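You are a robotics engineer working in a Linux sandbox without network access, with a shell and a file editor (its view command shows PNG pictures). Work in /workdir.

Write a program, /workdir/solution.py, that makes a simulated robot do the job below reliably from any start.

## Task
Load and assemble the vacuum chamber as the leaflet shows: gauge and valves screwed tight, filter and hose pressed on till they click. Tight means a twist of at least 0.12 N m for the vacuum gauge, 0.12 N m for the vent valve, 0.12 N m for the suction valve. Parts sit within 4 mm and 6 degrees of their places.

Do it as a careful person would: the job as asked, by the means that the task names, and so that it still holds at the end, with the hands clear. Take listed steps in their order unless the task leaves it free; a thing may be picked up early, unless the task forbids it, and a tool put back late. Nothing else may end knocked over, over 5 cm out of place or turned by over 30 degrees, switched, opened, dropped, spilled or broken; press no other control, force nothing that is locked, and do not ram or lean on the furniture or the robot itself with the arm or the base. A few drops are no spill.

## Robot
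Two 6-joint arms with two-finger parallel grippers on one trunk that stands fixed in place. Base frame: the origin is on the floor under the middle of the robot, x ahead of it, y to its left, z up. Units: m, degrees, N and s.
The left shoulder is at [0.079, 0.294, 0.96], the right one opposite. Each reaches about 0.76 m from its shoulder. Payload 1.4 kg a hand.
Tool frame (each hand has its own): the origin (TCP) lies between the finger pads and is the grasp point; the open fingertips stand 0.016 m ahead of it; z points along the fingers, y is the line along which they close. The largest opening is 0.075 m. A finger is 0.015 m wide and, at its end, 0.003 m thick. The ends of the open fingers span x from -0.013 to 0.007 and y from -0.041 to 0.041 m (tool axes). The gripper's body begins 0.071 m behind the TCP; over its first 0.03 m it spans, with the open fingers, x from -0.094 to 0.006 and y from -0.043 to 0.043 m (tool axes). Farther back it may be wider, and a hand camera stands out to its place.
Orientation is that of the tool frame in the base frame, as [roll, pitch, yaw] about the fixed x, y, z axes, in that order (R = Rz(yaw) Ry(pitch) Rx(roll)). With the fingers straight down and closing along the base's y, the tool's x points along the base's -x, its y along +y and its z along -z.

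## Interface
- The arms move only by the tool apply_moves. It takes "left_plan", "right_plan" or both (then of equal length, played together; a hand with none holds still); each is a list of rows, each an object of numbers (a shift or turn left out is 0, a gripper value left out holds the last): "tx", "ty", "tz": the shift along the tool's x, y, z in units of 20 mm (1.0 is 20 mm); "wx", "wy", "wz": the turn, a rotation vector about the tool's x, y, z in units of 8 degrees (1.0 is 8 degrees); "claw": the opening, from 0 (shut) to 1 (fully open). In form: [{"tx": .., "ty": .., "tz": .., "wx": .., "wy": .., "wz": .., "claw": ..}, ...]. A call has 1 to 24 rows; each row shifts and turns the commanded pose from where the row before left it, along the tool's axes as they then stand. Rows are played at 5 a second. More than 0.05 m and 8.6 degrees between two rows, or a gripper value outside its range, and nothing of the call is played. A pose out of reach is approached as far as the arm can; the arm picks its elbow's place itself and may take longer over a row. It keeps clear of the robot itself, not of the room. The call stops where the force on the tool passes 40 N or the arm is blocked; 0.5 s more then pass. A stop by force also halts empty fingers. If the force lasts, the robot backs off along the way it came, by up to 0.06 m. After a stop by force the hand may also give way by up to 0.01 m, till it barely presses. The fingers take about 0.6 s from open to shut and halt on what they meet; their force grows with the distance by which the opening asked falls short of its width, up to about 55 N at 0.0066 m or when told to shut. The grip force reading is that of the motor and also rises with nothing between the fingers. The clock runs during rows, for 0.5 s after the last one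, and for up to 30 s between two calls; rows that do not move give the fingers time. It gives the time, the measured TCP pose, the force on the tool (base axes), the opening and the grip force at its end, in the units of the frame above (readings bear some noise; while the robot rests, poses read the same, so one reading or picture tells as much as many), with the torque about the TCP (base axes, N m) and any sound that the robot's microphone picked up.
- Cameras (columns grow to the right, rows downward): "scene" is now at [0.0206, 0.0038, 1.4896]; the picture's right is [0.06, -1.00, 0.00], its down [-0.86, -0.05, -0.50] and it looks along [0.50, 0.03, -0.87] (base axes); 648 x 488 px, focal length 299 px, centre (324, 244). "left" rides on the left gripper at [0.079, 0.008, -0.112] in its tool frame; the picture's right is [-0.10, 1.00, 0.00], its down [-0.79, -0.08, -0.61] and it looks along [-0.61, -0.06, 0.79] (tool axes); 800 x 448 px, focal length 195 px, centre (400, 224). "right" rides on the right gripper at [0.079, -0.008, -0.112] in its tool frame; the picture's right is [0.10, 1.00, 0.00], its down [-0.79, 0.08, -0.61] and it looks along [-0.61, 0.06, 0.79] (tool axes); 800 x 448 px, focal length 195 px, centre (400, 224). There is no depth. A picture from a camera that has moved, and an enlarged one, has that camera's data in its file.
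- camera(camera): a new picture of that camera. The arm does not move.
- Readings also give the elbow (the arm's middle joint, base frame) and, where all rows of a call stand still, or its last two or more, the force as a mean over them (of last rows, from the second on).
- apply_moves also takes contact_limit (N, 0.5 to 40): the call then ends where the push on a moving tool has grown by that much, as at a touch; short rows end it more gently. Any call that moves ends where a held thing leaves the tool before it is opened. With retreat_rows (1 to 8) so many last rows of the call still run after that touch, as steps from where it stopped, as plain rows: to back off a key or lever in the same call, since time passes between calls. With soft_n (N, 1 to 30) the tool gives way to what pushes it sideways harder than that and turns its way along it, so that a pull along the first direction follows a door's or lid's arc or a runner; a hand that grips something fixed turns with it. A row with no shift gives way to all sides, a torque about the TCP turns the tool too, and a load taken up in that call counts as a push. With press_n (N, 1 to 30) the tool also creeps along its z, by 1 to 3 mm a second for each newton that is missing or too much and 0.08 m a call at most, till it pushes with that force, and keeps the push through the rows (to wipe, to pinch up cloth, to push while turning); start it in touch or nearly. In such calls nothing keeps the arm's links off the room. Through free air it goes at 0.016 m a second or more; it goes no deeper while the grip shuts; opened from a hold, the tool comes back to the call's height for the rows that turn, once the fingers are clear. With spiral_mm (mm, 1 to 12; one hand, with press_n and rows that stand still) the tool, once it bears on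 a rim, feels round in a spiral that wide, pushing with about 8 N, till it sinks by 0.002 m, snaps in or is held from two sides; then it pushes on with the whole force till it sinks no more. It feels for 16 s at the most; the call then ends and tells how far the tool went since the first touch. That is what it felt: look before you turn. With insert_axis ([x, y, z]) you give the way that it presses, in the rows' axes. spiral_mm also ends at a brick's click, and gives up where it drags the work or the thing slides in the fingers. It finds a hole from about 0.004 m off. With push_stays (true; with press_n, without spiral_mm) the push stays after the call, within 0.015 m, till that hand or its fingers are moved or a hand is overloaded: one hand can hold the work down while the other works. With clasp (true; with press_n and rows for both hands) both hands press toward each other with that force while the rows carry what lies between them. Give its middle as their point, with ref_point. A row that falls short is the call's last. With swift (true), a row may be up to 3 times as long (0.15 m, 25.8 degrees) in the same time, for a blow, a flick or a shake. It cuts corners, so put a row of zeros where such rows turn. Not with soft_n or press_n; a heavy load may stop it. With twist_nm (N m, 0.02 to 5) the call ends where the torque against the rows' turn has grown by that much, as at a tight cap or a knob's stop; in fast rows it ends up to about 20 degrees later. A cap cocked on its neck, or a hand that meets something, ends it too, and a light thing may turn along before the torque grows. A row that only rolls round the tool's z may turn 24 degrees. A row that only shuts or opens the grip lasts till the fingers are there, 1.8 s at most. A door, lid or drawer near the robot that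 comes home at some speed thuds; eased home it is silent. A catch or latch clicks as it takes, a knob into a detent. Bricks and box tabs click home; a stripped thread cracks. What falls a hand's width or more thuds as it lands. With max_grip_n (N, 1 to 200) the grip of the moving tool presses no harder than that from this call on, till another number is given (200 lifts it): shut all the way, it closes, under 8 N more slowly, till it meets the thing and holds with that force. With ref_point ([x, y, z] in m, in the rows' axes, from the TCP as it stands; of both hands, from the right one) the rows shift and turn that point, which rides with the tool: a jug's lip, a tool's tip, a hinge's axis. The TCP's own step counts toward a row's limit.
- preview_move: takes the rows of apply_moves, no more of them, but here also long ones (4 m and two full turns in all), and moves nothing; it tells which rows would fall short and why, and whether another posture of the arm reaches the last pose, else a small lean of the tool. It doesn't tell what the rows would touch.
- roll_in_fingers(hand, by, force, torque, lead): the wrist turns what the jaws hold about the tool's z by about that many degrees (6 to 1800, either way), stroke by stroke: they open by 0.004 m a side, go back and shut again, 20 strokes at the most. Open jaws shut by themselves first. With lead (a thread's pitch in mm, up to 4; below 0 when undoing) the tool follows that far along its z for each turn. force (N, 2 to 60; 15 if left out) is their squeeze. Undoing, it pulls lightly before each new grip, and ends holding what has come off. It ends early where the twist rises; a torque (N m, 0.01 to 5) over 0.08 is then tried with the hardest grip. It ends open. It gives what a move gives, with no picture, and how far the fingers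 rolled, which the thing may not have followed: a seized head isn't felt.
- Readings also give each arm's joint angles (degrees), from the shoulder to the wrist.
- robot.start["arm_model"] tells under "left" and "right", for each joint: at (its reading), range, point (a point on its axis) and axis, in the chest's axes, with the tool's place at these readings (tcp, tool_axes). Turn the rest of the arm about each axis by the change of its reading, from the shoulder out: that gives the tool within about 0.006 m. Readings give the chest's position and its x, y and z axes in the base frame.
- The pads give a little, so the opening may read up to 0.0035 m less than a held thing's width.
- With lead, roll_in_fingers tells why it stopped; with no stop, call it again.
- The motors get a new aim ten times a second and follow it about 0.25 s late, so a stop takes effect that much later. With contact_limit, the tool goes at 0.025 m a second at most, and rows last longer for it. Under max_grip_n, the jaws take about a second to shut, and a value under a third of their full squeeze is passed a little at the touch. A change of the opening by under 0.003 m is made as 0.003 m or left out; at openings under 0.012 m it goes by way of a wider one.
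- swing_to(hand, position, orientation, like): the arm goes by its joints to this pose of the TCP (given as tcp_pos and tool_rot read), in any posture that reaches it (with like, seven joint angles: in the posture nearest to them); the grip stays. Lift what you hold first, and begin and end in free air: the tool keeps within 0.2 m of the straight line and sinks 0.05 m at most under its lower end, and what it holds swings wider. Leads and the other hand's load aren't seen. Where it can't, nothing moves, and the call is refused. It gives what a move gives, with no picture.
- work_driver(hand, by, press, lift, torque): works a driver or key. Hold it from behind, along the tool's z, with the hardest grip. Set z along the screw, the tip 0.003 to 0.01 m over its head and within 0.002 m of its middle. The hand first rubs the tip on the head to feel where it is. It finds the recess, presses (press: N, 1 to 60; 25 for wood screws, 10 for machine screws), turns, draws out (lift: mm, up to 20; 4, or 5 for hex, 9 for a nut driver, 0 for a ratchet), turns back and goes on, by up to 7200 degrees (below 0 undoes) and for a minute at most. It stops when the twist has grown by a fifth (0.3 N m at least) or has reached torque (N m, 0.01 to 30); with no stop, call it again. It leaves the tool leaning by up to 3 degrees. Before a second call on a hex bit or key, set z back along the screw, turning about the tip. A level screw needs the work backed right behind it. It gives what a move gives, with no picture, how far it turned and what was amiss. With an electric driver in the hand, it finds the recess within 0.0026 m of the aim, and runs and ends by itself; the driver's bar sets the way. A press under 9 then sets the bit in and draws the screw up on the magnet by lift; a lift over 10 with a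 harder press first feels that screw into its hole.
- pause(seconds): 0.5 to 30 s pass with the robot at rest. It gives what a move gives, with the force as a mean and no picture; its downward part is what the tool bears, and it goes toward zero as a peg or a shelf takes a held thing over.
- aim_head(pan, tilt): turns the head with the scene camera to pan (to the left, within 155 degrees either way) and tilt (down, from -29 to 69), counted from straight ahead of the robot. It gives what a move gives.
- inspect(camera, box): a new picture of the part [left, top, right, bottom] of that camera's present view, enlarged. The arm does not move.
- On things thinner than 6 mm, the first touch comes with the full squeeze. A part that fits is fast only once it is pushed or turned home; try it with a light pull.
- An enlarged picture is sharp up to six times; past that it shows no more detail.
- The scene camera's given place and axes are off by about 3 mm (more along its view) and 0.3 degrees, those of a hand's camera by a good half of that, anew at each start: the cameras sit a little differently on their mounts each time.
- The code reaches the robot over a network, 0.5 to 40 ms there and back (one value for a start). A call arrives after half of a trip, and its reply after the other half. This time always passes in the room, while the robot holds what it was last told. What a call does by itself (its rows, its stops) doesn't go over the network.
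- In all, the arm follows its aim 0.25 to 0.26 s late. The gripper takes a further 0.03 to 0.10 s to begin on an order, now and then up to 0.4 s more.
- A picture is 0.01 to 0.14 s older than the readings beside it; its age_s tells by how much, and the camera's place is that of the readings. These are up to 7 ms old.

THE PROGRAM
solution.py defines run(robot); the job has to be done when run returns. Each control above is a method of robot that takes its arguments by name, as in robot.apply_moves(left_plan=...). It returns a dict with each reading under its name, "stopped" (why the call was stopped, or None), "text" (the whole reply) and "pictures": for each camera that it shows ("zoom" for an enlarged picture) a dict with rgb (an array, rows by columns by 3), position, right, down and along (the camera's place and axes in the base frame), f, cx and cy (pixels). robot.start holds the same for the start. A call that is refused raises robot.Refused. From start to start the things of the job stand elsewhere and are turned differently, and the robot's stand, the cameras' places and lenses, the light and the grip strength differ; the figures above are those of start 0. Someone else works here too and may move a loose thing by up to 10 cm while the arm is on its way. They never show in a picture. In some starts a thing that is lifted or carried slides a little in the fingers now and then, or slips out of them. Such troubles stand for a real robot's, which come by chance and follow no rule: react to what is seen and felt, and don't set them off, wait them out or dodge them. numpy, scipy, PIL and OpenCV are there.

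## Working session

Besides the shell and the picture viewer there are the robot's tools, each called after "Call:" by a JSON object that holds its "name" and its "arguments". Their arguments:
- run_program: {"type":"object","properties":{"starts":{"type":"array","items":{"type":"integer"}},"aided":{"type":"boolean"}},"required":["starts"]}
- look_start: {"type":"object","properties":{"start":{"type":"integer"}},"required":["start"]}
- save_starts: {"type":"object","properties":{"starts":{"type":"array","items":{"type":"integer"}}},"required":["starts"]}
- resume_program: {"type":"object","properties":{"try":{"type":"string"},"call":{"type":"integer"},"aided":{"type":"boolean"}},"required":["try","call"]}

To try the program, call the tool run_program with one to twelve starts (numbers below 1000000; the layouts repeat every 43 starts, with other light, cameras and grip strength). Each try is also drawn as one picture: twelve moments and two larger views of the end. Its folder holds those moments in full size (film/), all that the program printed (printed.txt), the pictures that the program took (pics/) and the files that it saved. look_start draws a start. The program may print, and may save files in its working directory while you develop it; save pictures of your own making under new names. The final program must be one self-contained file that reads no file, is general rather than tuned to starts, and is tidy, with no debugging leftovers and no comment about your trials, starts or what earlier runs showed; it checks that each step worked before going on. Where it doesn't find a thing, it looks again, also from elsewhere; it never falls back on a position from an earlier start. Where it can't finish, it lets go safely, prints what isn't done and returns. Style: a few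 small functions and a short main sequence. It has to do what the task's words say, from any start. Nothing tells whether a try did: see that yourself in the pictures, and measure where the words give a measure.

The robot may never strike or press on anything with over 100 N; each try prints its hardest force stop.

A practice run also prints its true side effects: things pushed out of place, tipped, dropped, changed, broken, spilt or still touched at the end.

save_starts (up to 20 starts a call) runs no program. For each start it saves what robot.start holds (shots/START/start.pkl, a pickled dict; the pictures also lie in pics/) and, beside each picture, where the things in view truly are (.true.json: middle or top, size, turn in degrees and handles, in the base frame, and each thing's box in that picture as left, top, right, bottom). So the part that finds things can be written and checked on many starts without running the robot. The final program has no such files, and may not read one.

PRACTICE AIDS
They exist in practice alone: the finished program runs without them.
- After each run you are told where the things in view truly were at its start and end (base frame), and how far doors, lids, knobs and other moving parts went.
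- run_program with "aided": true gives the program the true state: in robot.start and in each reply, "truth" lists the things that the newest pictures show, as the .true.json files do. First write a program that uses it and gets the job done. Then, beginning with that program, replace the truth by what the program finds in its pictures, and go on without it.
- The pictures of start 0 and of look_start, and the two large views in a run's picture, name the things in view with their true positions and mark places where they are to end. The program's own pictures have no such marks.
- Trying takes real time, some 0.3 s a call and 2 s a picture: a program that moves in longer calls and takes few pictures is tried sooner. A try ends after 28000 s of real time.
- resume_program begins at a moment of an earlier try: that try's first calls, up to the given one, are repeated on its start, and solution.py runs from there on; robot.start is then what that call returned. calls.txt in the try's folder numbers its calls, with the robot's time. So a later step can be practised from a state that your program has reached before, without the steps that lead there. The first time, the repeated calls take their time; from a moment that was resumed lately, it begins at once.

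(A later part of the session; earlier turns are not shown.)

```bash
cd /workdir && cat src/i_job.py
```

```text
# ---------------------------------------------------------------- taking and placing

def inspect_part(bench, arm, part):
    """Measures a loose part with the hand's camera."""
    picture = arm.look(part.middle + (part.hull - part.middle) * (1 + 0.02 / part.radius))
    blockers, before, middle = bench.blockers(part), part.T, part.middle
    score, T = settle(picture, part, blockers, 8, 10 if part.level else 180), part.T
    if score < (0.45 if part.level else 0.65):
        anew = try_at(picture, part, middle, 0.025, before[2, 3] if part.level else middle[2] - 0.014, blockers)
        score, T = (anew, part.T) if anew > score else (score, T)
    part.T = T if score > 0.33 else before
    if score <= 0.33:
        raise Trouble(f'the {part.name} is not where it was')


def inspect_load(bench, arm):
    """Measures how the part lies in the fingers."""
    part = arm.load
    part.T = arm.tool @ arm.held
    picture, blockers = arm.look(part.hull), bench.blockers(part)
    keyed = len(part.spins) > 1
    fit([picture], [part], {part: spread(6, 8 * keyed, 4, 4)}, blockers, (8, 4, 2))
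    if keyed and not part.level:
        spin_to_fit(picture, part, blockers, 45)
    fit([picture], [part], {part: spread(3, 5 * keyed, 2, 2)}, blockers, (2, 1, 0.5))
    if agreement(picture, part, blockers) < 0.3:
        raise Trouble(f'the {part.name} has slid in the fingers')
    arm.held = inv(arm.tool) @ part.T


def inspect_chamber(bench, arm, base, doubt=0.004):
    """Measures the chamber, and most closely this part of it."""
    chamber, keyed = bench.chamber(), len(base.spins) > 1
    picture, blockers = arm.look(np.vstack([part.hull for part in chamber])), bench.blockers()
    shift, missed = best_shift(picture, chamber, blockers, (TABLE - bench.parts['pot'].p[2]) * (doubt > 0.003) / 2 * UP, doubt)
    if missed > 0.7:
        raise Trouble(f'the {base.name} is not where it was')
    for part in chamber:
        part.T = shifted(part.T, shift)
    fit([picture], [base], {base: spread(0, 700 * doubt * keyed, 0.7, 0.4)}, blockers, (3, 1.5, 0.8) if keyed else (1, 0.7))


def hover_over(grasp):
    """The tool's pose over a grasp, with the fingertips clear of the part."""
    T = grasp.part.T @ grasp.pose
    return shifted(T, UP * np.clip(grasp.part.hull[:, 2].max() + 0.026 - T[2, 3], 0.025, 0.05))


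def approach(bench, part, choose):
    """Brings a hand over the part, till the grasp that is chosen after a close look is the one that it hovers over."""
    for looks in range(5):
        grasp, goal = choose(grasps(bench, part))
        if looks and hovers(grasp.arm, part.T @ grasp.pose):
            return grasp, goal
        park(bench, *(arm for arm in bench.arms if arm is not grasp.arm))
        travel(bench, grasp.arm, grasp.arm.raised(hover_over(grasp), 0.015), grasp.opening)
        inspect_part(bench, grasp.arm, part)
    raise Trouble(f'no grasp on the {part.name} holds up to a close look')


def pick(bench, grasp, lift=HOVER):
    arm, part = grasp.arm, grasp.part
    for _ in range(3):
        arm.creep(hover_over(grasp), 0.0015)
        before = part.T
        inspect_part(bench, arm, part)
        if len(part.spins) > 1 and not part.level:
            grasp.pose = spun(np.eye(4), bearing((inv(part.T) @ before)[:3, 0])) @ grasp.pose
        if gap(part.T, before)[0] < 0.003:
            break
    stopped = arm.line(part.T @ grasp.pose, 0.005, opening=grasp.opening, contact_limit=12)
    if not stopped or gap(arm.tool, part.T @ grasp.pose)[0] < 0.004:
        arm.grip(0, part.squeeze)
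    if abs(arm.width - grasp.width + 0.002) > 0.005:
        bench.misses.append(part.T @ grasp.pose)
        raise Trouble(f'the fingers missed the {part.name}')
    arm.load, arm.held, part.origin = part, inv(arm.tool) @ part.T, part.T
    if arm.rise(lift) or arm.width < 0.005:
        raise Trouble(f'the {part.name} did not come up')
    inspect_load(bench, arm)


def let_go(arm, lift=HOVER):
    """Opens the fingers a little and takes them up and away."""
    if arm.load:
        arm.load.T, arm.load = arm.tool @ arm.held, None
    arm.play([arm.aim_for(arm.q)])
    arm.grip(arm.width + 0.012)
    arm.rise(lift)


def regoal(bench, arm, goals):
    """The best of these goals for the part as it lies in the fingers."""
    move = best_move(bench, [Grasp(arm, arm.load, inv(arm.held), arm.width, arm.width, 0)], goals)
    if move is None:
        raise Trouble(f'the {arm.load.name} cannot be set down as it is held')
    return move[1]


def lay_down(bench, arm, goal):
    travel(bench, arm, arm.raised(goal @ inv(arm.held), 0.035))
    inspect_load(bench, arm)
    arm.creep(shifted(goal, 0.012 * UP) @ inv(arm.held), 0.002)
    arm.line(shifted(goal, -0.003 * UP) @ inv(arm.held), 0.003)
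    part = arm.load
    let_go(arm)
    part.T = goal


def fetch(bench, part, goals):
    """Picks a part up so that it can be brought to one of the goals, by way of other places if that is needed; gives the arm."""
    def choose(options):
        move = best_move(bench, options, goals) or best_move(bench, options[:60], stopovers(bench, part, goals))
        if move is None:
            raise Trouble(f'no hand can take the {part.name} toward its place')
        return move

    for _ in range(4):
        grasp, goal = approach(bench, part, choose)
        pick(bench, grasp)
        if any(goal is T for T, _ in goals):
            return grasp.arm
        lay_down(bench, grasp.arm, goal)
    raise Trouble(f'the {part.name} comes no nearer to its place')


def line_up(bench, arm, base, offset):
    """Brings the part in the hand exactly over its place, at this offset from the base. A wide part first stays aside to clear the view."""
    part, top = arm.load, arm.raised(base.T @ offset @ inv(arm.held), arm.load.hover[0])
    asides = [shifted(top, 0.05 * heading(bearing(-top[:3, 0]) + way)) for way in (0, 50, -50, 100, -100) if part.radius > 0.07]
    travel(bench, arm, next((T for T in asides if joint_room(arm.posture(T)) > 3 and crowding(arm, T, arm.width, bench.obstacles(part)) == 0), top))
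    for k in range(5):
        inspect_load(bench, arm)
        inspect_chamber(bench, arm, base, 0.0015 if k else 0.004)
        place = base.T @ offset
        if k and length(flat(part.p - place[:3, 3])) < 0.0007 + 0.0002 * k and angle(part.axis, UP) < 1.5:
            return
        arm.creep(shifted(place, part.hover[1] * UP) @ inv(arm.held), 0.0008, arm.held[:3, 3])


def bring(bench, part, base, offsets):
    """Fetches a part and holds it over one of these places on the base, each with a cost; gives the arm and the place."""
    goals = [(base.T @ offset, cost) for offset, cost in offsets]
    arm = fetch(bench, part, goals)
    offset = inv(base.T) @ regoal(bench, arm, goals)
    line_up(bench, arm, base, offset)
    return arm, offset


def any_turn(offset):
    return [(spun(offset, spin), 0) for spin in range(0, 360, 10)]


def sits(bench, arm, part, base, offset, sideways=0.0035, height=0.003):
    """Whether the hand's camera sees a part, which has been let go, in its place."""
    inspect_chamber(bench, arm, base)
    part.T = base.T @ offset
    picture, blockers = arm.look(part.hull), bench.blockers(part)
    for reaches in ((5, 2.5), (1.5, 0.8)):
        fit([picture], [part], {part: spread(3, 10 * (len(part.spins) > 1), 3, 3)}, blockers, reaches)
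    if agreement(picture, part, blockers) < 0.25:
        raise Trouble(f'the {part.name} is not seen in its place')
    miss = inv(base.T @ offset) @ part.T
    if length(miss[:2, 3]) > sideways or miss[2, 3] > height or angle(miss[:3, 2], UP) > 3:
        return False
    part.T = base.T @ offset @ frame(turn(UP, bearing(miss[:3, 0])), flat(carry(miss, 1.5 * part.pivot[2] * UP)))
    return True


def seat(bench, part, base, offsets):
    """Sets a part into one of these places on the base."""
    for _ in range(3):
        arm, offset = bring(bench, part, base, offsets)
        arm.line(shifted(base.T @ offset, -0.002 * UP) @ inv(arm.held), 0.004)
        let_go(arm, max(part.hover[0] - 0.02, HOVER))
        if sits(bench, arm, part, base, offset):
            part.base = base
            return
    raise Trouble(f'the {part.name} does not sit right')
```

```bash
cd /workdir && cat src/j_steps.py src/k_main.py hooks.py x5.py xr.py
```

```text
# ---------------------------------------------------------------- the steps of the leaflet

def under_hose(bench, middle, radius):
    return int((np.linalg.norm(bench.hose.points[:, :2] - middle[:2], axis=1) < radius).sum())


def draw_out(bench, part):
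    """Draws a flat part out from under the hose."""
    obstacles, goals = bench.obstacles(part, bench.table, bench.hose), []
    for way, distance in product(range(0, 360, 15), np.arange(0.06, 0.25, 0.03)):
        stations = [shifted(part.T, heading(way) * step) for step in np.linspace(0.02, distance, 6)]
        on_bench = bench.area.find_simplex(stations[-1][:2, 3]) >= 0
        if on_bench and min(clearance(carry(T, part.skin), 0, obstacles) for T in stations) > 0.004:
            crossed = sum(under_hose(bench, T[:3, 3], 0.09) for T in stations) * distance
            goals.append((stations[-1], crossed / 100 + under_hose(bench, stations[-1][:3, 3], 0.115) / 20 + 4 * distance))

    def choose(options):
        move = best_move(bench, options, goals)
        if move is None:
            raise Trouble(f'the {part.name} cannot be drawn from under the hose')
        return move

    grasp, goal = approach(bench, part, choose)
    pick(bench, grasp, 0.006)
    arm = grasp.arm
    arm.line(shifted(goal, 0.006 * UP) @ inv(arm.held), 0.008)
    arm.line(shifted(goal, -0.002 * UP) @ inv(arm.held), 0.003)
    let_go(arm)


def lift_hose_off(bench, part):
    """Takes the hose off a part by laying its coupler far away from that."""
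    coupler = bench.parts['coupler']
    away = unit(flat(coupler.middle - part.p))
    goals = [(shifted(coupler.T, away * distance), 0.15 - distance) for distance in (0.12, 0.08, 0.04, 0)]
    grasp, goal = approach(bench, coupler, lambda options: best_move(bench, options, goals))
    pick(bench, grasp, 0.2)
    lay_down(bench, grasp.arm, goal)


def uncover(bench, part, means):
    for _ in range(3):
        if under_hose(bench, part.p, part.corners[:, 0].max() - 0.004) < 10:
            return
        means(bench, part)
        survey(bench)
        look_for(bench, part, [TABLE])


def load_carrier(bench, carrier):
    uncover(bench, carrier, lift_hose_off)
    seat(bench, carrier, bench.parts['pot'], [(spun(at(0, 0, 6), spin), 0) for spin in (0, 180)])


def load_cup(bench, cup):
    carrier = bench.parts['carrier']
    free = [ring for ring in (at(42.1, 0, 3.8), at(-42.1, 0, 3.8))
            if not any(part.base is carrier and gap(part.T, carrier.T @ ring)[0] < 0.03 for part in bench.known())]
    seat(bench, cup, carrier, [offset for ring in free for offset in any_turn(ring)])


def fit_gasket(bench, gasket):
    uncover(bench, gasket, draw_out)
    seat(bench, gasket, bench.parts['pot'], any_turn(at(0, 0, 74.5)))


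def close_lid(bench, lid):
    gasket, pot = bench.parts['gasket'], bench.parts['pot']
    seat(bench, lid, gasket, [(spun(at(0, 0, 8.5), bearing(pot.T[:3, 0]) - bearing(gasket.T[:3, 0])), 0)])


def stud_of(part, height):
    return at(*PORTS[STUDS[part.name]][:2], height)


def swing(arm, poses, degrees, press=0.0, **options):
    """Takes the tool through these poses, by so many degrees a row; tells why it was stopped, if it was."""
    aims = arm.aims_along(between([arm.tool, *poses], 0.01, degrees), press)
    return arm.play(aims, **options)


def set_on_stud(bench, part, lid):
    """Stands a fitting on its stud and gives it a first bit of a turn."""
    arm, offset = bring(bench, part, lid, any_turn(stud_of(part, 25.5)))
    for _ in range(4):
        place = lid.T @ offset
        arm.line(shifted(place, -0.002 * UP) @ inv(arm.held), 0.002)
        turns = (spun(place, -spin) @ inv(arm.held) for spin in range(0, 61, 5))
        poses = list(takewhile(lambda T: joint_room(arm.posture(T)) > 2 and crowding(arm, T, arm.width, bench.obstacles(part)) < 1, turns))
        swing(arm, poses or [arm.tool], 5, 3)
        arm.play([arm.aim_for(arm.q)])
        inspect_load(bench, arm)
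        inspect_chamber(bench, arm, lid)
        miss = carry(inv(lid.T @ offset), part.p)
        if length(miss[:2]) < 0.0022 and miss[2] < 0.0015:
            let_go(arm)
            part.base = lid
            return
        arm.rise(0.02)
        line_up(bench, arm, lid, offset)
    raise Trouble(f'the {part.name} does not find its stud')


def tighten(bench, part, lid):
    """Screws a fitting down, stroke by stroke, till the twist grows."""
    stud = stud_of(part, 23)
    arm, stroke = best_stroke(bench, part, (lid.T @ stud)[:3, 3])
    planned, opening, turned, stops = (lid.T @ stud)[:3, 3], (part.holds[0][2] + 20) / 1000, 0, 0
    park(bench, *(other for other in bench.arms if other is not arm))
    travel(bench, arm, arm.raised(stroke[0], 0.05), opening)
    inspect_chamber(bench, arm, lid)
    if not sits(bench, arm, part, lid, stud_of(part, 25.5), 0.0025, 0.002):
        part.base = None
        raise Trouble(f'the {part.name} does not stand on its stud')
    while turned < 6 * 360:
        poses = [shifted(T, (lid.T @ stud)[:3, 3] - planned) for T in stroke]
        if turned:
            arm.nudge_to(poses[0])
        else:
            arm.creep(arm.raised(poses[0], 0.04), 0.0015)
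            arm.line(poses[0], 0.006)
        arm.grip(0, 35)
        start, slow = arm.tool, turned + 5 * len(stroke) > 2.8 * 360
        stopped = swing(arm, poses[1:], 2.5 if slow else 5, 4, **{'twist_nm': 0.22} if turned > 360 else {})
        gone = (bearing(start[:3, 1]) - bearing(arm.tool[:3, 1]) + 30) % 360 - 30
        turned, stops = turned + gone, (stops * (gone < 25) + 1 if stopped else 0)
        arm.play([arm.aim_for(arm.q)])
        arm.grip(opening)
        report(bench, arm, part, turned, gone, stopped)
        if stops >= 1 and turned > 2.8 * 360:
            return arm
        swing(arm, poses[:max(1, round(gone / 5))][::-1], 8)
        inspect_chamber(bench, arm, lid)
    raise Trouble(f'the {part.name} does not get tight')


def screw_on(bench, part):
    lid = bench.parts['lid']
    if part.base is None:
        set_on_stud(bench, part, lid)
    arm = tighten(bench, part, lid)
    arm.rise(0.05)
    part.T = lid.T @ stud_of(part, 20.7)
    spin_to_fit(arm.look(part.hull), part, bench.blockers(part))
    if not sits(bench, arm, part, lid, inv(lid.T) @ part.T, 0.002, 0.002):
        raise Trouble(f'the {part.name} is not down on its seat')
    part.T = lid.T @ spun(stud_of(part, 20.7), bearing((inv(lid.T) @ part.T)[:3, 0]))
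    lid.absorb(part)


def press_on(bench, part):
    lid = bench.parts['lid']
    offsets = any_turn(stud_of(part, 61.4))
    if part.spare:
        offsets = [(offset, abs(wrap(bearing((lid.T @ offset)[:3, 0]) - 90)) / 60) for offset, _ in offsets]
    arm, offset = bring(bench, part, lid, offsets)
    experiment(bench, arm, part, lid, offset)
# ---------------------------------------------------------------- the job

STAGES = [(load_carrier, ['carrier']), (load_cup, ['first cup', 'second cup']), (fit_gasket, ['gasket']), (close_lid, ['lid']),
          (screw_on, ['gauge', 'suction valve', 'vent valve']), (press_on, ['filter', 'coupler'])]
FLOORS = {'carrier': [6], 'first cup': [10], 'second cup': [10], 'gasket': [74.5], 'lid': [83]}


def clear_hands(bench):
    """Puts down what a hand still holds, where it came from, and takes the hands away."""
    for arm in bench.arms:
        if arm.load and arm.width > 0.005:
            put_back(bench, arm)
        arm.load = None
        if arm.tool[2, 3] < TABLE + 0.2:
            let_go(arm, 0.06)
    park(bench)


def put_back(bench, arm):
    """Sets the part in the hand down where it came from or, with no way there, on what is under it."""
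    goal = arm.load.origin @ inv(arm.held)
    try:
        arm.rise(0.03)
        travel(bench, arm, arm.raised(goal, 0.035))
    except Trouble:
        goal = shifted(arm.tool, (goal[2, 3] - arm.tool[2, 3]) * UP)
    arm.line(goal, 0.004, contact_limit=10)
    let_go(arm)


def do_stage(bench, step, names, undone):
    """Does a step for each of its parts; after a mishap it looks at everything anew, and the part goes to the end of the line."""
    line = list(names)
    for _ in range(4 + 3 * len(names)):
        part = bench.parts[line[0]]
        try:
            look_for(bench, bench.parts['pot'], [TABLE])
            look_for(bench, part, [TABLE, TABLE + FLOORS.get(part.name, [100])[0] / 1000])
            step(bench, part)
            undone.remove(line.pop(0))
        except Trouble as trouble:
            print(trouble)
            line.append(line.pop(0))
            clear_hands(bench)
            survey(bench)
        if not line:
            return
    raise Trouble('too many mishaps')


def run(robot):
    bench, undone = Bench(robot), [name for _, names in STAGES for name in names]
    try:
        robot.aim_head(pan=0, tilt=60)
        survey(bench)
        for arm in bench.arms:
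            calibrate(bench, arm)
        for step, names in STAGES:
            if step in (screw_on, fit_gasket):
                survey(bench)
            do_stage(bench, step, names, undone)
        park(bench)
    except (Trouble, robot.Refused) as trouble:
        print(f'{trouble}; not done: {", ".join(undone)}')
        clear_hands(bench)
import sys, time, os, traceback, pickle, glob; sys.path.insert(0,'/workdir/src')
import dev
LOG=None; R=None; B=None; PICS=[]; DEPTH=[0,0]; TAKEN=[]; CASES=("inspect_part","inspect_load","inspect_chamber","sits")
def say(*a):
    global LOG
    if LOG is None: LOG=open('out.txt','a')
    print('[%d %ds]'%(R.n,R.t)+' '*DEPTH[0],*a,file=LOG,flush=True)
def mm(v): return (np.asarray(v)*1000).round(1)
TRUE={'pot':'chamber pot','carrier':'cup carrier','first cup':'silicone cup','second cup':'silicone cup','gasket':'rim gasket','lid':'chamber lid','gauge':'vacuum gauge','filter':'air filter','coupler':'hose coupler','holder':'fittings holder'}
def true_of(part,T=None):
    L=[t for t in (T or R.truth) if t['name']==TRUE.get(part.name,part.name)]
    return min(L,key=lambda t:length(t['centre']-part.middle) if part.T is not None else 0) if L else None
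def mid(p): return carry(p.T,[*p.pivot[:2],p.pivot[2]])
def err(part):
    t=true_of(part); return 'none' if not t or part.T is None else '%s tilt %.0f/%.0f'%(mm(mid(part)-t['centre']),angle(part.axis,UP),t['tilt'])
def txt(r): return ' | '.join(l for l in r['text'].split('\n') if not l.startswith(('left_','right_','chest','head','left joints','right joints','time_s')))
def pose_txt(arm,T): return '%s %s pitch %.0f yaw %.0f'%(arm.hand,mm(T[:3,3]).round(),np.degrees(np.arctan2(-T[2,0],-T[2,2])),wrap(bearing(T[:3,1])-90))
_look=Arm.look
def look(self,points=None):
    p=_look(self,points); PICS.append(p); del PICS[:-3]; TAKEN.append((cv2.imencode('.png',np.uint8(p.rgb),[16,1])[1],p.f,p.centre,p.camera.T)); return p
Arm.look=look
def overlay(tag,parts):
    p=PICS[-1]; blockers=B.blockers(); os_=[Outline(p,b,blockers) for b in parts if b.T is not None]
    name='f%04d_%s.jpg'%(R.n,tag.replace(' ','_')); cv2.imwrite(name,dev.draw(p,os_,gain=min(2.5,110/np.median(p.rgb))),[1,75])
    return '%s %s'%(name,[round(agreement(p,b,blockers),2) for b in parts if b.T is not None])
def traced(name,after=None,quiet=False):
    f=globals()[name]
    def g(*a,**k):
        t=time.process_time(); names=[getattr(x,'name',getattr(x,'hand','')) for x in a if hasattr(x,'name') or hasattr(x,'hand')]
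        if not quiet: say('>',name,*names)
        DEPTH[0]+=1; r=None; case=name in CASES and snapshot((B,a,k,R.truth)); n0=R.n; del TAKEN[:len(TAKEN)*(not DEPTH[1])]; DEPTH[1]+=bool(case)
        try:
            r=f(*a,**k); return r
        except Trouble as e: say('TROUBLE in',name,e); raise
        finally:
            DEPTH[0]-=1; DEPTH[1]-=bool(case)
            if case and not DEPTH[1]: pickle.dump((name,case,TAKEN[:],R.truth),open('case_%04d_%s.pkl'%(R.n,name),'wb'))
            if after:
                try: say('<',name,*names,after(r,*a,**k))
                except Exception as e: say('<',name,'?',repr(e)[:60])
    globals()[name]=g
traced('inspect_part',lambda r,b,a,p:(overlay('part_'+p.name,[p]),err(p)),True)
traced('inspect_load',lambda r,b,a:(overlay('load_'+a.load.name,[a.load]),err(a.load),'w %.1f'%(1000*a.width)),True)
traced('inspect_chamber',lambda r,b,a,p,*k:(overlay('base_'+p.name,[p]+[o for o in b.chamber() if o is not p]),err(p),'yaw %.1f/%s'%(bearing(p.T[:3,0]),(true_of(p) or {}).get('yaw')),a.load and 'rel %s'%mm(carry(inv(p.T),a.load.p))),True)
traced('sits',lambda r,b,a,p,base,off,*k:(r,overlay('sits_'+p.name,[p]),err(p),mm((inv(base.T@off)@p.T)[:3,3])),True)
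traced('approach',lambda r,*a:'%s cost %.1f open %.0f hold %s -> %s'%(pose_txt(r[0].arm,r[0].part.T@r[0].pose),r[0].cost,1000*r[0].opening,mm(r[0].pose[:3,3]),pose_txt(r[0].arm,r[1]@r[0].pose)))
traced('survey',lambda r,b:' '.join('%s %s'%(p.name[:4],'---' if p.T is None else int(length(mm(flat(p.middle-true_of(p)['centre'])))) if true_of(p) else '?') for p in b.parts.values() if not p.base),True)
traced('calibrate',lambda r,b,a:(a.errors[:6].round(1),mm(a.errors[6:9])),True)
traced('best_stroke',lambda r,*a:(pose_txt(r[0],r[1][0]),5*len(r[1])-5),True)
for n in ('pick','lay_down','line_up','draw_out','lift_hose_off','set_on_stud','tighten','clear_hands','put_back','drag_hose','push_home'):
    if n in globals(): traced(n)
def report(bench,arm,part,turned,gone,stopped):
    say('stroke',round(turned),round(gone),stopped and stopped[:30],'w %.1f'%(1000*arm.width),R.peak)
class Saver(pickle.Pickler):
    def persistent_id(s,o):
        if o is R: return 'robot'
        if isinstance(o,type) and globals().get(o.__name__) is o and o.__module__==Bench.__module__: return o.__name__
class Light(Saver):
    def persistent_id(s,o):
        if isinstance(o,np.ndarray) and o.ndim==3 and o.size>1e5: return 'BIG'
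        return Saver.persistent_id(s,o)
BIG=None
def snapshot(x):
    import io
    f=io.BytesIO(); Light(f).dump(x); return f.getvalue()
class Loader(pickle.Unpickler):
    def persistent_load(s,n): return R if n=='robot' else globals()[n]
def save_state(tag):
    for a in B.arms: a.reply={k:v for k,v in a.reply.items() if k!='pictures'}
    Saver(open('state_%d.pkl'%R.n,'wb')).dump((B,tag)); say('STATE',R.n,tag)
def saving(step):
    def g(bench,part):
        save_state(part.name); step(bench,part); say('DONE',part.name)
    g.__name__=step.__name__; return g
class Stop(Exception): pass
_Bench=Bench.__init__
def _init(self,robot):
    global B
    B=self; _Bench(self,robot)
Bench.__init__=_init
_do_stage=do_stage
TROUBLES=[0]
_clear=clear_hands
def clear_hands(bench):
    TROUBLES[0]+=1
    if TROUBLES[0]>globals().get('MAXT',3): raise Stop
    _clear(bench)
def do_stage(bench,step,names,undone): _do_stage(bench,saving(step),names,undone)
_run=run
def final_truth():
    T=R.camera(camera='scene').get('truth') or []; pot=[t for t in T if t['name']=='chamber pot']
    for t in T:
        if t['name'] in TRUE.values() or 'valve' in t['name']: say('END',t['name'],mm(np.array(t['centre'])-(pot[0]['centre'] if pot else 0)),t['yaw'],t['tilt'])
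def load_state(path,call):
    global B
    B,tag=Loader(open(glob.glob('/workdir/runs/%s/state_%d.pkl'%(path,call))[0],'rb')).load(); now=R.pause(seconds=0.5)
    for a in B.arms: a.note(now)
    class Fake: start=dict(now,pictures={h:dict(rgb=np.zeros((64,64,3)),f=1,cx=0,cy=0,right=[1,0,0],down=[0,1,0],along=[0,0,1],position=[0,0,0]) for h in SIDE})
    new=Bench.__new__(Bench); _Bench(new,Fake); B.trunk=new.trunk
    for k,v in vars(new).items(): vars(B).setdefault(k,v)
    for a,n in zip(B.arms,new.arms):
        for k,v in vars(n).items(): vars(a).setdefault(k,v)
    for n,p in new.parts.items():
        for k,v in vars(p).items():
            if k in ('holds','squeeze','hover','spare','marks','rests','spins') or k not in vars(B.parts[n]): setattr(B.parts[n],k,v)
    return B,tag
def go_on(bench,tag):
    undone=[n for _,names in STAGES for n in names]; undone=undone[undone.index(tag):]
    for step,names in STAGES:
        names=[n for n in names if n in undone]
        if names:
            if tag not in names and step in (screw_on,fit_gasket): survey(bench)
            do_stage(bench,step,names,undone)
    park(bench)
def run(robot):
    global R
    R=dev.Log(robot); t=time.process_time()
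    try:
        if 'RESUME' in globals():
            state=load_state(*RESUME); globals().get('resumed',go_on)(*state)
        else: _run(R)
    except Stop: pass
    except Exception: say(traceback.format_exc()); print(traceback.format_exc()[-500:])
    say('cpu',round(time.process_time()-t)); final_truth()
def experiment(bench,arm,part,lid,offset):
    save_state('snap '+part.name); raise Stop
RESUME=('030_start4',155)
```

```bash
cd /workdir && cat src/h_find.py src/dev.py lg.sh case.py build.py; ls runs | tail -12
```

```text
# ---------------------------------------------------------------- finding the parts

CELL = 0.002


def likeness(picture, pixels):
    """For each colour, how much each of a grid of pixels looks like it (0 to 1)."""
    seen, maps = picture.inside(pixels, 1), picture.sample(pixels) - picture.cast
    grey = seen & (np.abs(maps[..., 1:]) < 0.12).all(-1)
    maps[..., 0] = np.clip(maps[..., 0] - np.median(maps[grey, 0] if grey.any() else maps[..., 0]), -0.65, 0.75)
    like = {name: np.exp(-0.5 * (((maps - mean) / width) ** 2).sum(-1)) for name, (mean, width) in COLOURS.items() if width}
    like['edge'] = np.tanh(8 * np.hypot(*np.gradient(maps[..., 0])))
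    return {name: np.float32(values * seen) for name, values in like.items()}


def square(middle, pitch, half):
    return middle + pitch * np.stack(np.meshgrid(*[np.arange(-half, half + 1)] * 2), -1)


@lru_cache(8)
def plan_view(picture, z):
    """The points of a grid over the bench at that height, and how much each looks like each colour."""
    points = np.stack(np.meshgrid(np.arange(0.12, 0.86, CELL), np.arange(-0.64, 0.74, CELL), [z], indexing='ij'), -1)[:, :, 0]
    small = picture.reduced(picture.on_level(picture.size / 2, z), 1.6 / CELL)
    return points, likeness(small, small.project(points))


def unblocked(picture, points, blockers):
    """Which of these points are seen with none of the blockers on the line of sight."""
    rays = unit(points - picture.camera.p).reshape(-1, 3)
    return np.all([np.ones(len(rays), bool), *(body.hit(picture.camera.p, rays)[0] > 8 for body in blockers)], 0).reshape(points.shape[:-1])


def patches(picture, mark, floor, blockers):
    """Where the picture shows patches like this mark, the clearest first."""
    colour, height, inner, outer, _ = mark
    points, like = plan_view(picture, round(floor + height / 1000, 3))
    n = int((outer + 12) / 1000 / CELL)
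    r = np.hypot(*np.mgrid[-n:n + 1, -n:n + 1]) * CELL * 1000
    within, around = (r >= inner) & (r <= outer), (r > outer + 3) & (r < outer + 12)
    response = cv2.filter2D(like[colour], -1, within / within.sum() - 0.5 * around / around.sum(), borderType=cv2.BORDER_CONSTANT)
    peaks = (response == ndimage.maximum_filter(response, min(n, 20) - 2)) & (response > 0.06)
    points = points[peaks][np.argsort(-response[peaks])]
    return points[unblocked(picture, points, blockers)]


def trace(picture, part, T, grid):
    """For each colour of the part, which pixels of the grid would show it."""
    colours = Body(T, part.solids).hit(picture.camera.p, picture.rays(grid.reshape(-1, 2)))[1].reshape(*grid.shape[:2], 3)
    return {c: np.float32((colours == COLOURS[c][0]).all(-1)) for c in part.colours}


def paint(picture, part, T, grid):
    """A quicker trace for parts without hollows."""
    labels, eye = np.full(grid.shape[:2], 99, np.uint8), carry(inv(T), picture.camera.p)
    for solid in part.solids if part.level else sorted(part.solids, key=lambda s: -length(s.corners.mean(0) - eye)):
        cells = (picture.project(carry(T, solid.corners)) - grid[0, 0]) / (grid[1, 1] - grid[0, 0])
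        cv2.fillConvexPoly(labels, cv2.convexHull(np.int32(cells * 16)), list(COLOURS).index(solid.colour), shift=4)
    return {c: np.float32(labels == list(COLOURS).index(c)) for c in part.colours}


def match(picture, part, centre, turns, reach):
    """The pose within reach of centre, in one of these orientations, in which the part's colours match best."""
    cell = part.radius / 24
    picture = picture.reduced(centre, 2 / cell)
    middle, pitch, slack = picture.project(centre), cell * picture.scale(centre), int(reach / cell)
    like, grid = likeness(picture, square(middle, pitch, 30 + slack)), square(middle, pitch, 30)
    best = -np.inf, None
    for R in turns:
        masks = (trace if len(turns) == 1 else paint)(picture, part, frame(R, centre - R @ part.pivot), grid)
        _, score, _, place = cv2.minMaxLoc(sum(cv2.matchTemplate(like[c] - 0.25, mask, cv2.TM_CCORR) for c, mask in masks.items()))
        if score > best[0]:
            best = score, frame(R, picture.on_level(middle + pitch * (np.array(place) - slack), centre[2]) - R @ part.pivot)
    return best[1]


def colour_share(picture, part, blockers):
    """How well the part's colours are seen where they should be (0 to 1); small patches count nearly as much as large ones."""
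    picture = picture.reduced(part.middle, 60 / part.radius)
    grid = square(picture.project(part.middle), part.radius / 30 * picture.scale(part.middle), 36)
    like, rays = likeness(picture, grid), picture.rays(grid.reshape(-1, 2))
    shown = np.all([picture.inside(grid).ravel(), *(body.hit(picture.camera.p, rays)[0] > length(part.middle - picture.camera.p) for body in blockers)], 0)
    masks = {c: (mask > 0) & shown.reshape(mask.shape) for c, mask in trace(picture, part, part.T, grid).items()}
    shares = [(np.log(0.05 + like[c][mask].mean()), mask.sum() ** 0.3) for c, mask in masks.items() if mask.sum() > 12]
    return float(np.exp(sum(s * w for s, w in shares) / sum(w for _, w in shares))) if shares else 0.5 * (not masks)


def resting_turns(part):
    """The orientations in which a part may lie."""
    if part.level:
        return [turn(UP, spin) for spin in part.spins]
    return [turn(UP, yaw) @ turn([0, 1, 0], tilt) @ turn(UP, spin)
            for tilt in part.rests for yaw in (range(0, 360, 15) if tilt % 180 else [0]) for spin in part.spins[::6]]


def spin_to_fit(picture, part, blockers=(), within=180):
    """Turns a part about its axis to where its edges agree best with the picture."""
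    start, small = part.T, picture.reduced(part.middle, 60 / part.radius)

    def score(spin):
        part.T = spun(start, spin)
        return Outline(small, part, blockers).agreement()
    spins = wrap(np.array(part.spins), len(part.spins) * part.spins.step)
    part.T = spun(start, max(spins[np.abs(spins) <= within], key=score))


def put_down(picture, part, floor, supports):
    """Slides a part along the line of sight to the lowest place over the floor where it is clear of the supports."""
    sight = part.middle - picture.camera.p
    part.T = shifted(part.T, sight / sight[2] * (floor - (part.p[2] if part.level else part.hull[:, 2].min())))
    while not part.level and clearance(carry(part.T, part.skin), 0, supports, 0) < -0.003:
        part.T = shifted(part.T, sight / sight[2] * 0.002)


def doubt_of(part, sideways=5, height=3):
    return spread(0.5 if part.level else 12, 12 if len(part.spins) > 1 or not part.level else 0, sideways, height)


def settle(picture, part, blockers, reach, within=180):
    """Fits a part that is no more than reach (mm) off to the picture; tells how well it fits (0 to 1)."""
    fit([picture], [part], {part: doubt_of(part, max(reach, 5))}, blockers, (reach, reach / 2))
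    if part.holds and len(part.spins) > 1 and within:
        spin_to_fit(picture, part, blockers, within)
    fit([picture], [part], {part: doubt_of(part, 3, 2)}, blockers, (2, 1, 0.5) if picture.scale(part.middle) > 3000 else (2, 1))
    return (agreement(picture, part, blockers) * colour_share(picture, part, blockers)) ** 0.5


def try_at(picture, part, point, reach, floor, blockers):
    """Seeks a part, however it is turned, near this point; tells how well it fits."""
    centre = flat(point) + (floor + part.pivot[2]) * UP if part.level else picture.on_level(picture.project(point), floor + 0.014)
    part.T = match(picture, part, centre, resting_turns(part), reach) if part.colours else frame(p=centre - part.pivot)
    return settle(picture, part, blockers, max(3, 60 * part.radius)) if colour_share(picture, part, blockers) > 0.15 else 0.0


def overlap(picture, part, other):
    """Whether a sighting of a part is only the other part seen again."""
    if part.level:
        sight = unit(part.middle - picture.camera.p)
        return length(np.cross(sight, other.middle - picture.camera.p)) < 0.5 * max(part.radius, other.radius)
    return unblocked(picture, carry(part.T, part.skin), [other]).mean() < 0.35


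def locate(picture, parts, others, floor=TABLE):
    """Seeks parts that lie at this height, apart from the others; the clearest sightings count first."""
    found = []
    for part in parts:
        for mark in part.marks:
            for point in patches(picture, mark, floor, others)[:4 if part.level else 10]:
                found.append((try_at(picture, part, point, mark[4] / 1000, floor, others), part, part.T))
        part.T = None
    for score, part, T in sorted(found, key=lambda sighting: -sighting[0]):
        if part.T is None and score > 0.25:
            part.T, part.score = T, score
            if any(overlap(picture, part, other) for other in others + parts if other is not part and other.T is not None):
                part.T = None


def scan(robot, name, camera=None):
    """A sharp picture of the bench, put together from enlarged pieces of a camera's view."""
    wide = Picture.of(robot.camera(camera=name)['pictures'][name])
    wide.camera = camera or wide.camera
    size, rgb = wide.size // 4, cv2.resize(wide.rgb, None, fx=4, fy=4, interpolation=cv2.INTER_LINEAR)
    pixels = wide.project([(x, y, TABLE) for x in np.arange(0.18, 0.75, 0.04) for y in np.arange(-0.56, 0.66, 0.04)])
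    for left, top in (np.unique(pixels[wide.inside(pixels)] // size, axis=0) * size).astype(int).tolist():
        right, bottom = (size + (left, top)).tolist()
        piece = robot.inspect(camera=name, box=[left, top, right, bottom])['pictures']['zoom']['rgb']
        window = rgb[4 * top:4 * bottom, 4 * left:4 * right]
        window[:] = cv2.resize(piece, window.shape[1::-1]) * np.median(window) / max(np.median(piece), 1)
    return Picture(rgb, 4 * wide.f, 4 * wide.centre + 1.5, wide.camera)


def search(bench, picture, floor=TABLE, only=None):
    """Seeks in a picture the parts whose places are not known."""
    missing = [part for part in bench.parts.values() if part.T is None and part.base is None and only in (None, part)]
    supports = [bench.parts['holder'], *(part for part in bench.chamber() if floor > TABLE)]
    for group in [[part] for part in missing if part.level] + [[part for part in missing if not part.level]]:
        locate(picture, group, [part for part in bench.known() if part not in supports], floor)
    for part in missing:
        if part.T is not None:
            put_down(picture, part, floor, [support for support in supports if support.T is not None])


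def follow_chamber(bench, picture):
    """Finds the chamber again, with all that is in and on it."""
    chamber = bench.chamber()
    guide = bench.parts['gasket' if bench.parts['gasket'].base else 'pot']
    keyed = [part for part in chamber if part.level and len(part.spins) > 1][-1:]
    before = guide.T
    locate(picture, [guide], [], before[2, 3])
    shift = np.zeros(3) if guide.T is None else flat(guide.p - before[:3, 3])
    guide.T = before
    for part in chamber if length(shift) > 0.005 else ():
        part.T = shifted(part.T, shift)
    for part in keyed if length(shift) > 0.015 else ():
        before = part.T
        spin_to_fit(picture, part, chamber, 60)
        for other in chamber:
            other.T = other.T if other is part else part.T @ inv(before) @ other.T


def find_hose(bench, picture):
    """Notes where the hose runs, apart from its end at the coupler."""
    points, like = plan_view(picture, TABLE + 0.008)
    blue = like['blue'] > 0.3
    points = points[ndimage.binary_opening(blue, np.ones((2, 2))) & ~ndimage.binary_dilation(ndimage.binary_opening(blue, np.ones((9, 9))), iterations=5)]
    points = points[unblocked(picture, points, [part for part in bench.known() if 'blue' in part.colours or part.name == 'leaflet'])]
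    for part in bench.known():
        if 'blue' in part.colours and not part.level:
            points = points[np.linalg.norm(points - part.middle, axis=1) > 0.04]
    bench.hose = Cloud(points)


def front_of(picture, pot):
    """The bearing of the pot's label, if that is toward the robot, else of the robot."""
    bearings = bearing(picture.camera.p - pot.p) + np.arange(-76, 77, 2)
    wall = np.array([[pot.p + 0.08 * heading(b) + z * UP for b in bearings] for z in np.arange(0.012, 0.08, 0.004)])
    yellow = bearings[(likeness(picture, picture.project(wall))['brass'] > 0.3).sum(0) > 1]
    return yellow.mean() if len(yellow) > 15 and abs(wrap(yellow.mean() - 180)) < 45 else 180


def find_room(bench, picture):
    """Notes bare spots on the bench, among the things."""
    points, like = plan_view(picture, TABLE)
    bare = ndimage.maximum_filter(ndimage.uniform_filter(like['edge'], 4), 31) < 0.45
    places = [part.middle[:2] for part in bench.known()] + ([] if bench.area is None else list(bench.area.points))
    if len(places) < 4:
        raise Trouble('the parts are not seen')
    bench.area, spots = Delaunay(places), points[::18, ::18][bare[::18, ::18]]
    bench.spots = spots[(bench.area.find_simplex(spots[:, None, :2] + ring_points(0.02, 0, 4)[:, :2]) >= 0).all(1)]


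def survey(bench):
    """Finds everything anew with the head's camera."""
    park(bench)
    picture, pot = scan(bench.robot, 'scene'), bench.parts['pot']
    if pot.T is not None:
        follow_chamber(bench, picture)
    for part in bench.known(*bench.chamber()):
        part.T = None
    search(bench, picture)
    if bench.chamber() == [pot]:
        pot.T = frame(turn(UP, front_of(picture, pot) + 90), pot.p)
    find_hose(bench, picture)
    find_room(bench, picture)
    return picture


def look_for(bench, part, floors):
    """Seeks a lost part at these heights: with the head's camera, then from nearer with those of the hands."""
    for arm, x, y in [(None, 0, 0), *((arm, x, y) for x, y in ((0.5, 0.14), (0.42, 0.42), (0.33, 0.1)) for arm in bench.arms)]:
        if part.T is not None:
            return park(bench)
        park(bench, *(other for other in bench.arms if other is not arm))
        if arm:
            travel(bench, arm, tool_down([x, y * SIDE[arm.hand], TABLE + 0.22], 0, 25))
        picture = scan(bench.robot, arm.hand, Body(arm.tool @ arm.eye)) if arm else scan(bench.robot, 'scene')
        for floor in floors:
            search(bench, picture, floor, part)
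    if part.T is None:
        raise Trouble(f'the {part.name} is nowhere to be seen')


def wrist_guess(arm, picture, parts, blockers):
    """Offsets of the wrist's joints that bring the parts' outlines near to the picture's edges."""
    outlines = [Outline(picture, part, blockers) for part in parts]
    points, normals, contrast = [np.vstack(x)[::3] for x in zip(*((o.points(), o.normals(), unit(o.contrast)) for o in outlines))]
    coarse = picture.reduced(points.mean(0), picture.scale(points.mean(0)) / 3)

    def score(offsets):
        arm.set_errors(np.r_[0, 0, 0, offsets, np.zeros(9)])
        picture.camera.T = arm.tool @ arm.eye
        pixels = coarse.project(points)[None]
        return np.tanh(3 * ((coarse.sample(pixels + 0.6 * normals) - coarse.sample(pixels - 0.6 * normals))[0] * contrast).sum(1)).sum()
    score(max(product(np.arange(-6, 6.1, 1.2), repeat=3), key=score))


def calibrate(bench, arm):
    """Learns the arm's errors from how its camera sees the large parts."""
    parts, sightings, side = [part for part in bench.known() if part.level and (part.holds or part.name == 'pot')], [], -SIDE[arm.hand]

    def misfit(errors):
        arm.set_errors(errors * ERROR_SPREAD)
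        misses = [errors]
        for q, read, points, seen in sightings:
            local = carry(inv(arm.corrected(q, read) @ arm.eye), points)
            misses.append(np.cross(local, unit(seen)).ravel() / 0.001 * (6 / len(points)) ** 0.5)
        return np.concatenate(misses)

    for x, y, yaw, pitch in ((0.42, 0.14, 25, 15), (0.42, 0.1, 95, 5), (0.45, 0.08, 35, 40), (0.42, 0.16, -50, 5)):
        travel(bench, arm, tool_down([x, -side * y, TABLE + 0.18], side * yaw, pitch))
        picture, hand = arm.look(), arm.bodies()[:1]
        if not sightings:
            wrist_guess(arm, picture, parts, [*hand, *parts])
        fit([picture], parts, {picture.camera: spread(1, 1, 5, 5)}, arm.bodies()[:1], (10, 5, 2.5))
        outlines = [o for o in (Outline(picture, part, [*hand, *parts]) for part in parts) if o.agreement() > 0.4]
        if len(outlines) > 1:
            points = np.vstack([o.points()[::8] for o in outlines])
            sightings.append((arm.q, arm.read, points, carry(inv(picture.camera.T), points)))
            misfit(least_squares(misfit, arm.errors / ERROR_SPREAD, diff_step=1e-3, x_scale=1.0).x)
    if len(sightings) < 2:
        raise Trouble(f'the {arm.hand} camera does not see the parts')
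    park(bench, arm)
"""development helpers: logging proxy"""
import pickle, time, numpy as np
np.set_printoptions(precision=4,suppress=True,linewidth=170)
class Log:
    def __init__(self, robot):
        self._r=robot; self.start=robot.start; self.Refused=robot.Refused; self.n=0; self.npic=0
        self.f=open('log.pkl','wb'); self.tag=''; self.t=0; self.truth=robot.start.get('truth') or []; self.peak=''
        self._dump('start',{},robot.start)
    def _dump(self,name,k,r):
        c={a:b for a,b in r.items() if a!='pictures'}
        c['pictures']={a:{x:y for x,y in b.items() if x!='rgb'} for a,b in r.get('pictures',{}).items()}
        pickle.dump(dict(n=self.n,call=name,args=k,reply=c,npic=self.npic,tag=self.tag,real=time.time()),self.f); self.f.flush()
    def __getattr__(self,name):
        fn=getattr(self._r,name)
        def call(**k):
            r=fn(**k); self.n+=1; self.last=r; self.t=r.get('time_s',self.t)
            if r.get('pictures') and r.get('truth'): self.truth=r['truth']+[t for t in self.truth if t['name'] not in [u['name'] for u in r['truth']]]
            if name=='apply_moves' and len(k.get('left_plan',k.get('right_plan')))>3:
                h='left' if 'left_plan' in k else 'right'; self.peak='F %s M %s'%(r[h+'_wrist_force'],r[h+'_moment'])
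            if r.get('pictures'): self.npic+=1
            self._dump(name,k,r); return r
        return call
def load(path):
    out=[]
    with open(path+'/log.pkl','rb') as f:
        while True:
            try: out.append(pickle.load(f))
            except EOFError: return out
def pics(path):
    import cv2,glob
    files=sorted(glob.glob(path+'/pics/*.png'),key=lambda f:int(f.split('/')[-1].split('_')[0])); out=[]; last=None
    byk={}
    for f in files: byk.setdefault(f.split('_')[-1][:-4],[]).append(f)
    L=load(path)
    need={}
    for e in L:
        for c in e['reply']['pictures']: need[c]=need.get(c,0)+1
    for c in byk: byk[c]=byk[c][max(0,len(byk[c])-need.get(c,0)):]
    for e in L:
        if 'left_tcp_pos' in e['reply']: last=e['reply']
        for c,p in e['reply']['pictures'].items():
            if not byk.get(c): continue
            f=byk[c].pop(0)
            out.append(dict(p,rgb=cv2.imread(f)[:,:,::-1].copy(),n=e['n'],tag=e['tag'],cam=e['args'].get('camera',c),kind=c,state=last,file=f,truth=e['reply'].get('truth')))
    return out
def draw(pic,outlines,scale=1,gain=1.0):
    import cv2
    im=cv2.convertScaleAbs(cv2.resize(np.ascontiguousarray(pic.rgb[:,:,::-1]),None,fx=scale,fy=scale,interpolation=cv2.INTER_CUBIC),alpha=gain)
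    for o in outlines:
        if o.picture is not pic or not len(o.local): continue
        off,cl=o.offsets(3)
        for (u,v),f,c in zip((o.pixels()+0.5)*scale-0.5,off,cl):
            cv2.circle(im,(int(u*16),int(v*16)),14,(0,255,0) if abs(f)<1.3 and c>0.3 else (255,0,255),-1,cv2.LINE_AA,4)
    return im
#!/bin/bash
# lg.sh run from to : compact log
sed -e 's/f[0-9]\{4\}_[a-z_]*.jpg //; s/inspect_//; s/array//g; s/np.float64//g; s/[()'"'"']//g; s/  */ /g; s/< //' runs/$1/out.txt | awk -v a=${2:-0} -v b=${3:-99999} '{n=substr($1,2)+0; if (n>=a && n<=b) print}' | cut -c1-${W:-170}
"""replays saved look calls offline"""
import sys,io,pickle,glob; sys.path.insert(0,'/workdir/src')
import core,dev; from core import *
G=vars(core)
class L(pickle.Unpickler):
    def persistent_load(s,n): return G.get(n)
TRUE={'pot':'chamber pot','carrier':'cup carrier','first cup':'silicone cup','second cup':'silicone cup','gasket':'rim gasket','lid':'chamber lid','gauge':'vacuum gauge','filter':'air filter','coupler':'hose coupler','holder':'fittings holder'}
def load(f):
    name,blob,taken,truth=pickle.load(open(f,'rb')); B,a,k,_=L(io.BytesIO(blob)).load()
    pics=[Picture(cv2.imdecode(p,1),f_,c,Body(T)) for p,f_,c,T in taken]; it=iter(pics*3)
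    Arm.look=lambda s,points=None: next(it)
    return name,B,a,k,pics,truth
def err(p,truth):
    t=min([t for t in truth if t['name']==TRUE.get(p.name,p.name)],key=lambda t:length(t['centre']-p.middle)); return ((p.middle-t['centre'])*1000).round(1)
def overlay(pic,B,parts): return dev.draw(pic,[Outline(pic,b,B.blockers()) for b in parts],gain=min(2.5,110/np.median(pic.rgb)))
import sys,glob
core='\n\n'.join(open(f).read().rstrip('\n')+'\n' for f in sorted(glob.glob('/workdir/src/[a-z]_*.py')))
open('/workdir/core.py','w').write(core)
tail=''.join('\n\n'+open('/workdir/'+f).read() for f in sys.argv[1:])
open('/workdir/solution.py','w').write(core+tail)
026_start11
026_start12
026_start16
026_start4
026_start9
027_start0
028_start0
029_start0
030_start0
030_start16
030_start4
031_start4
```

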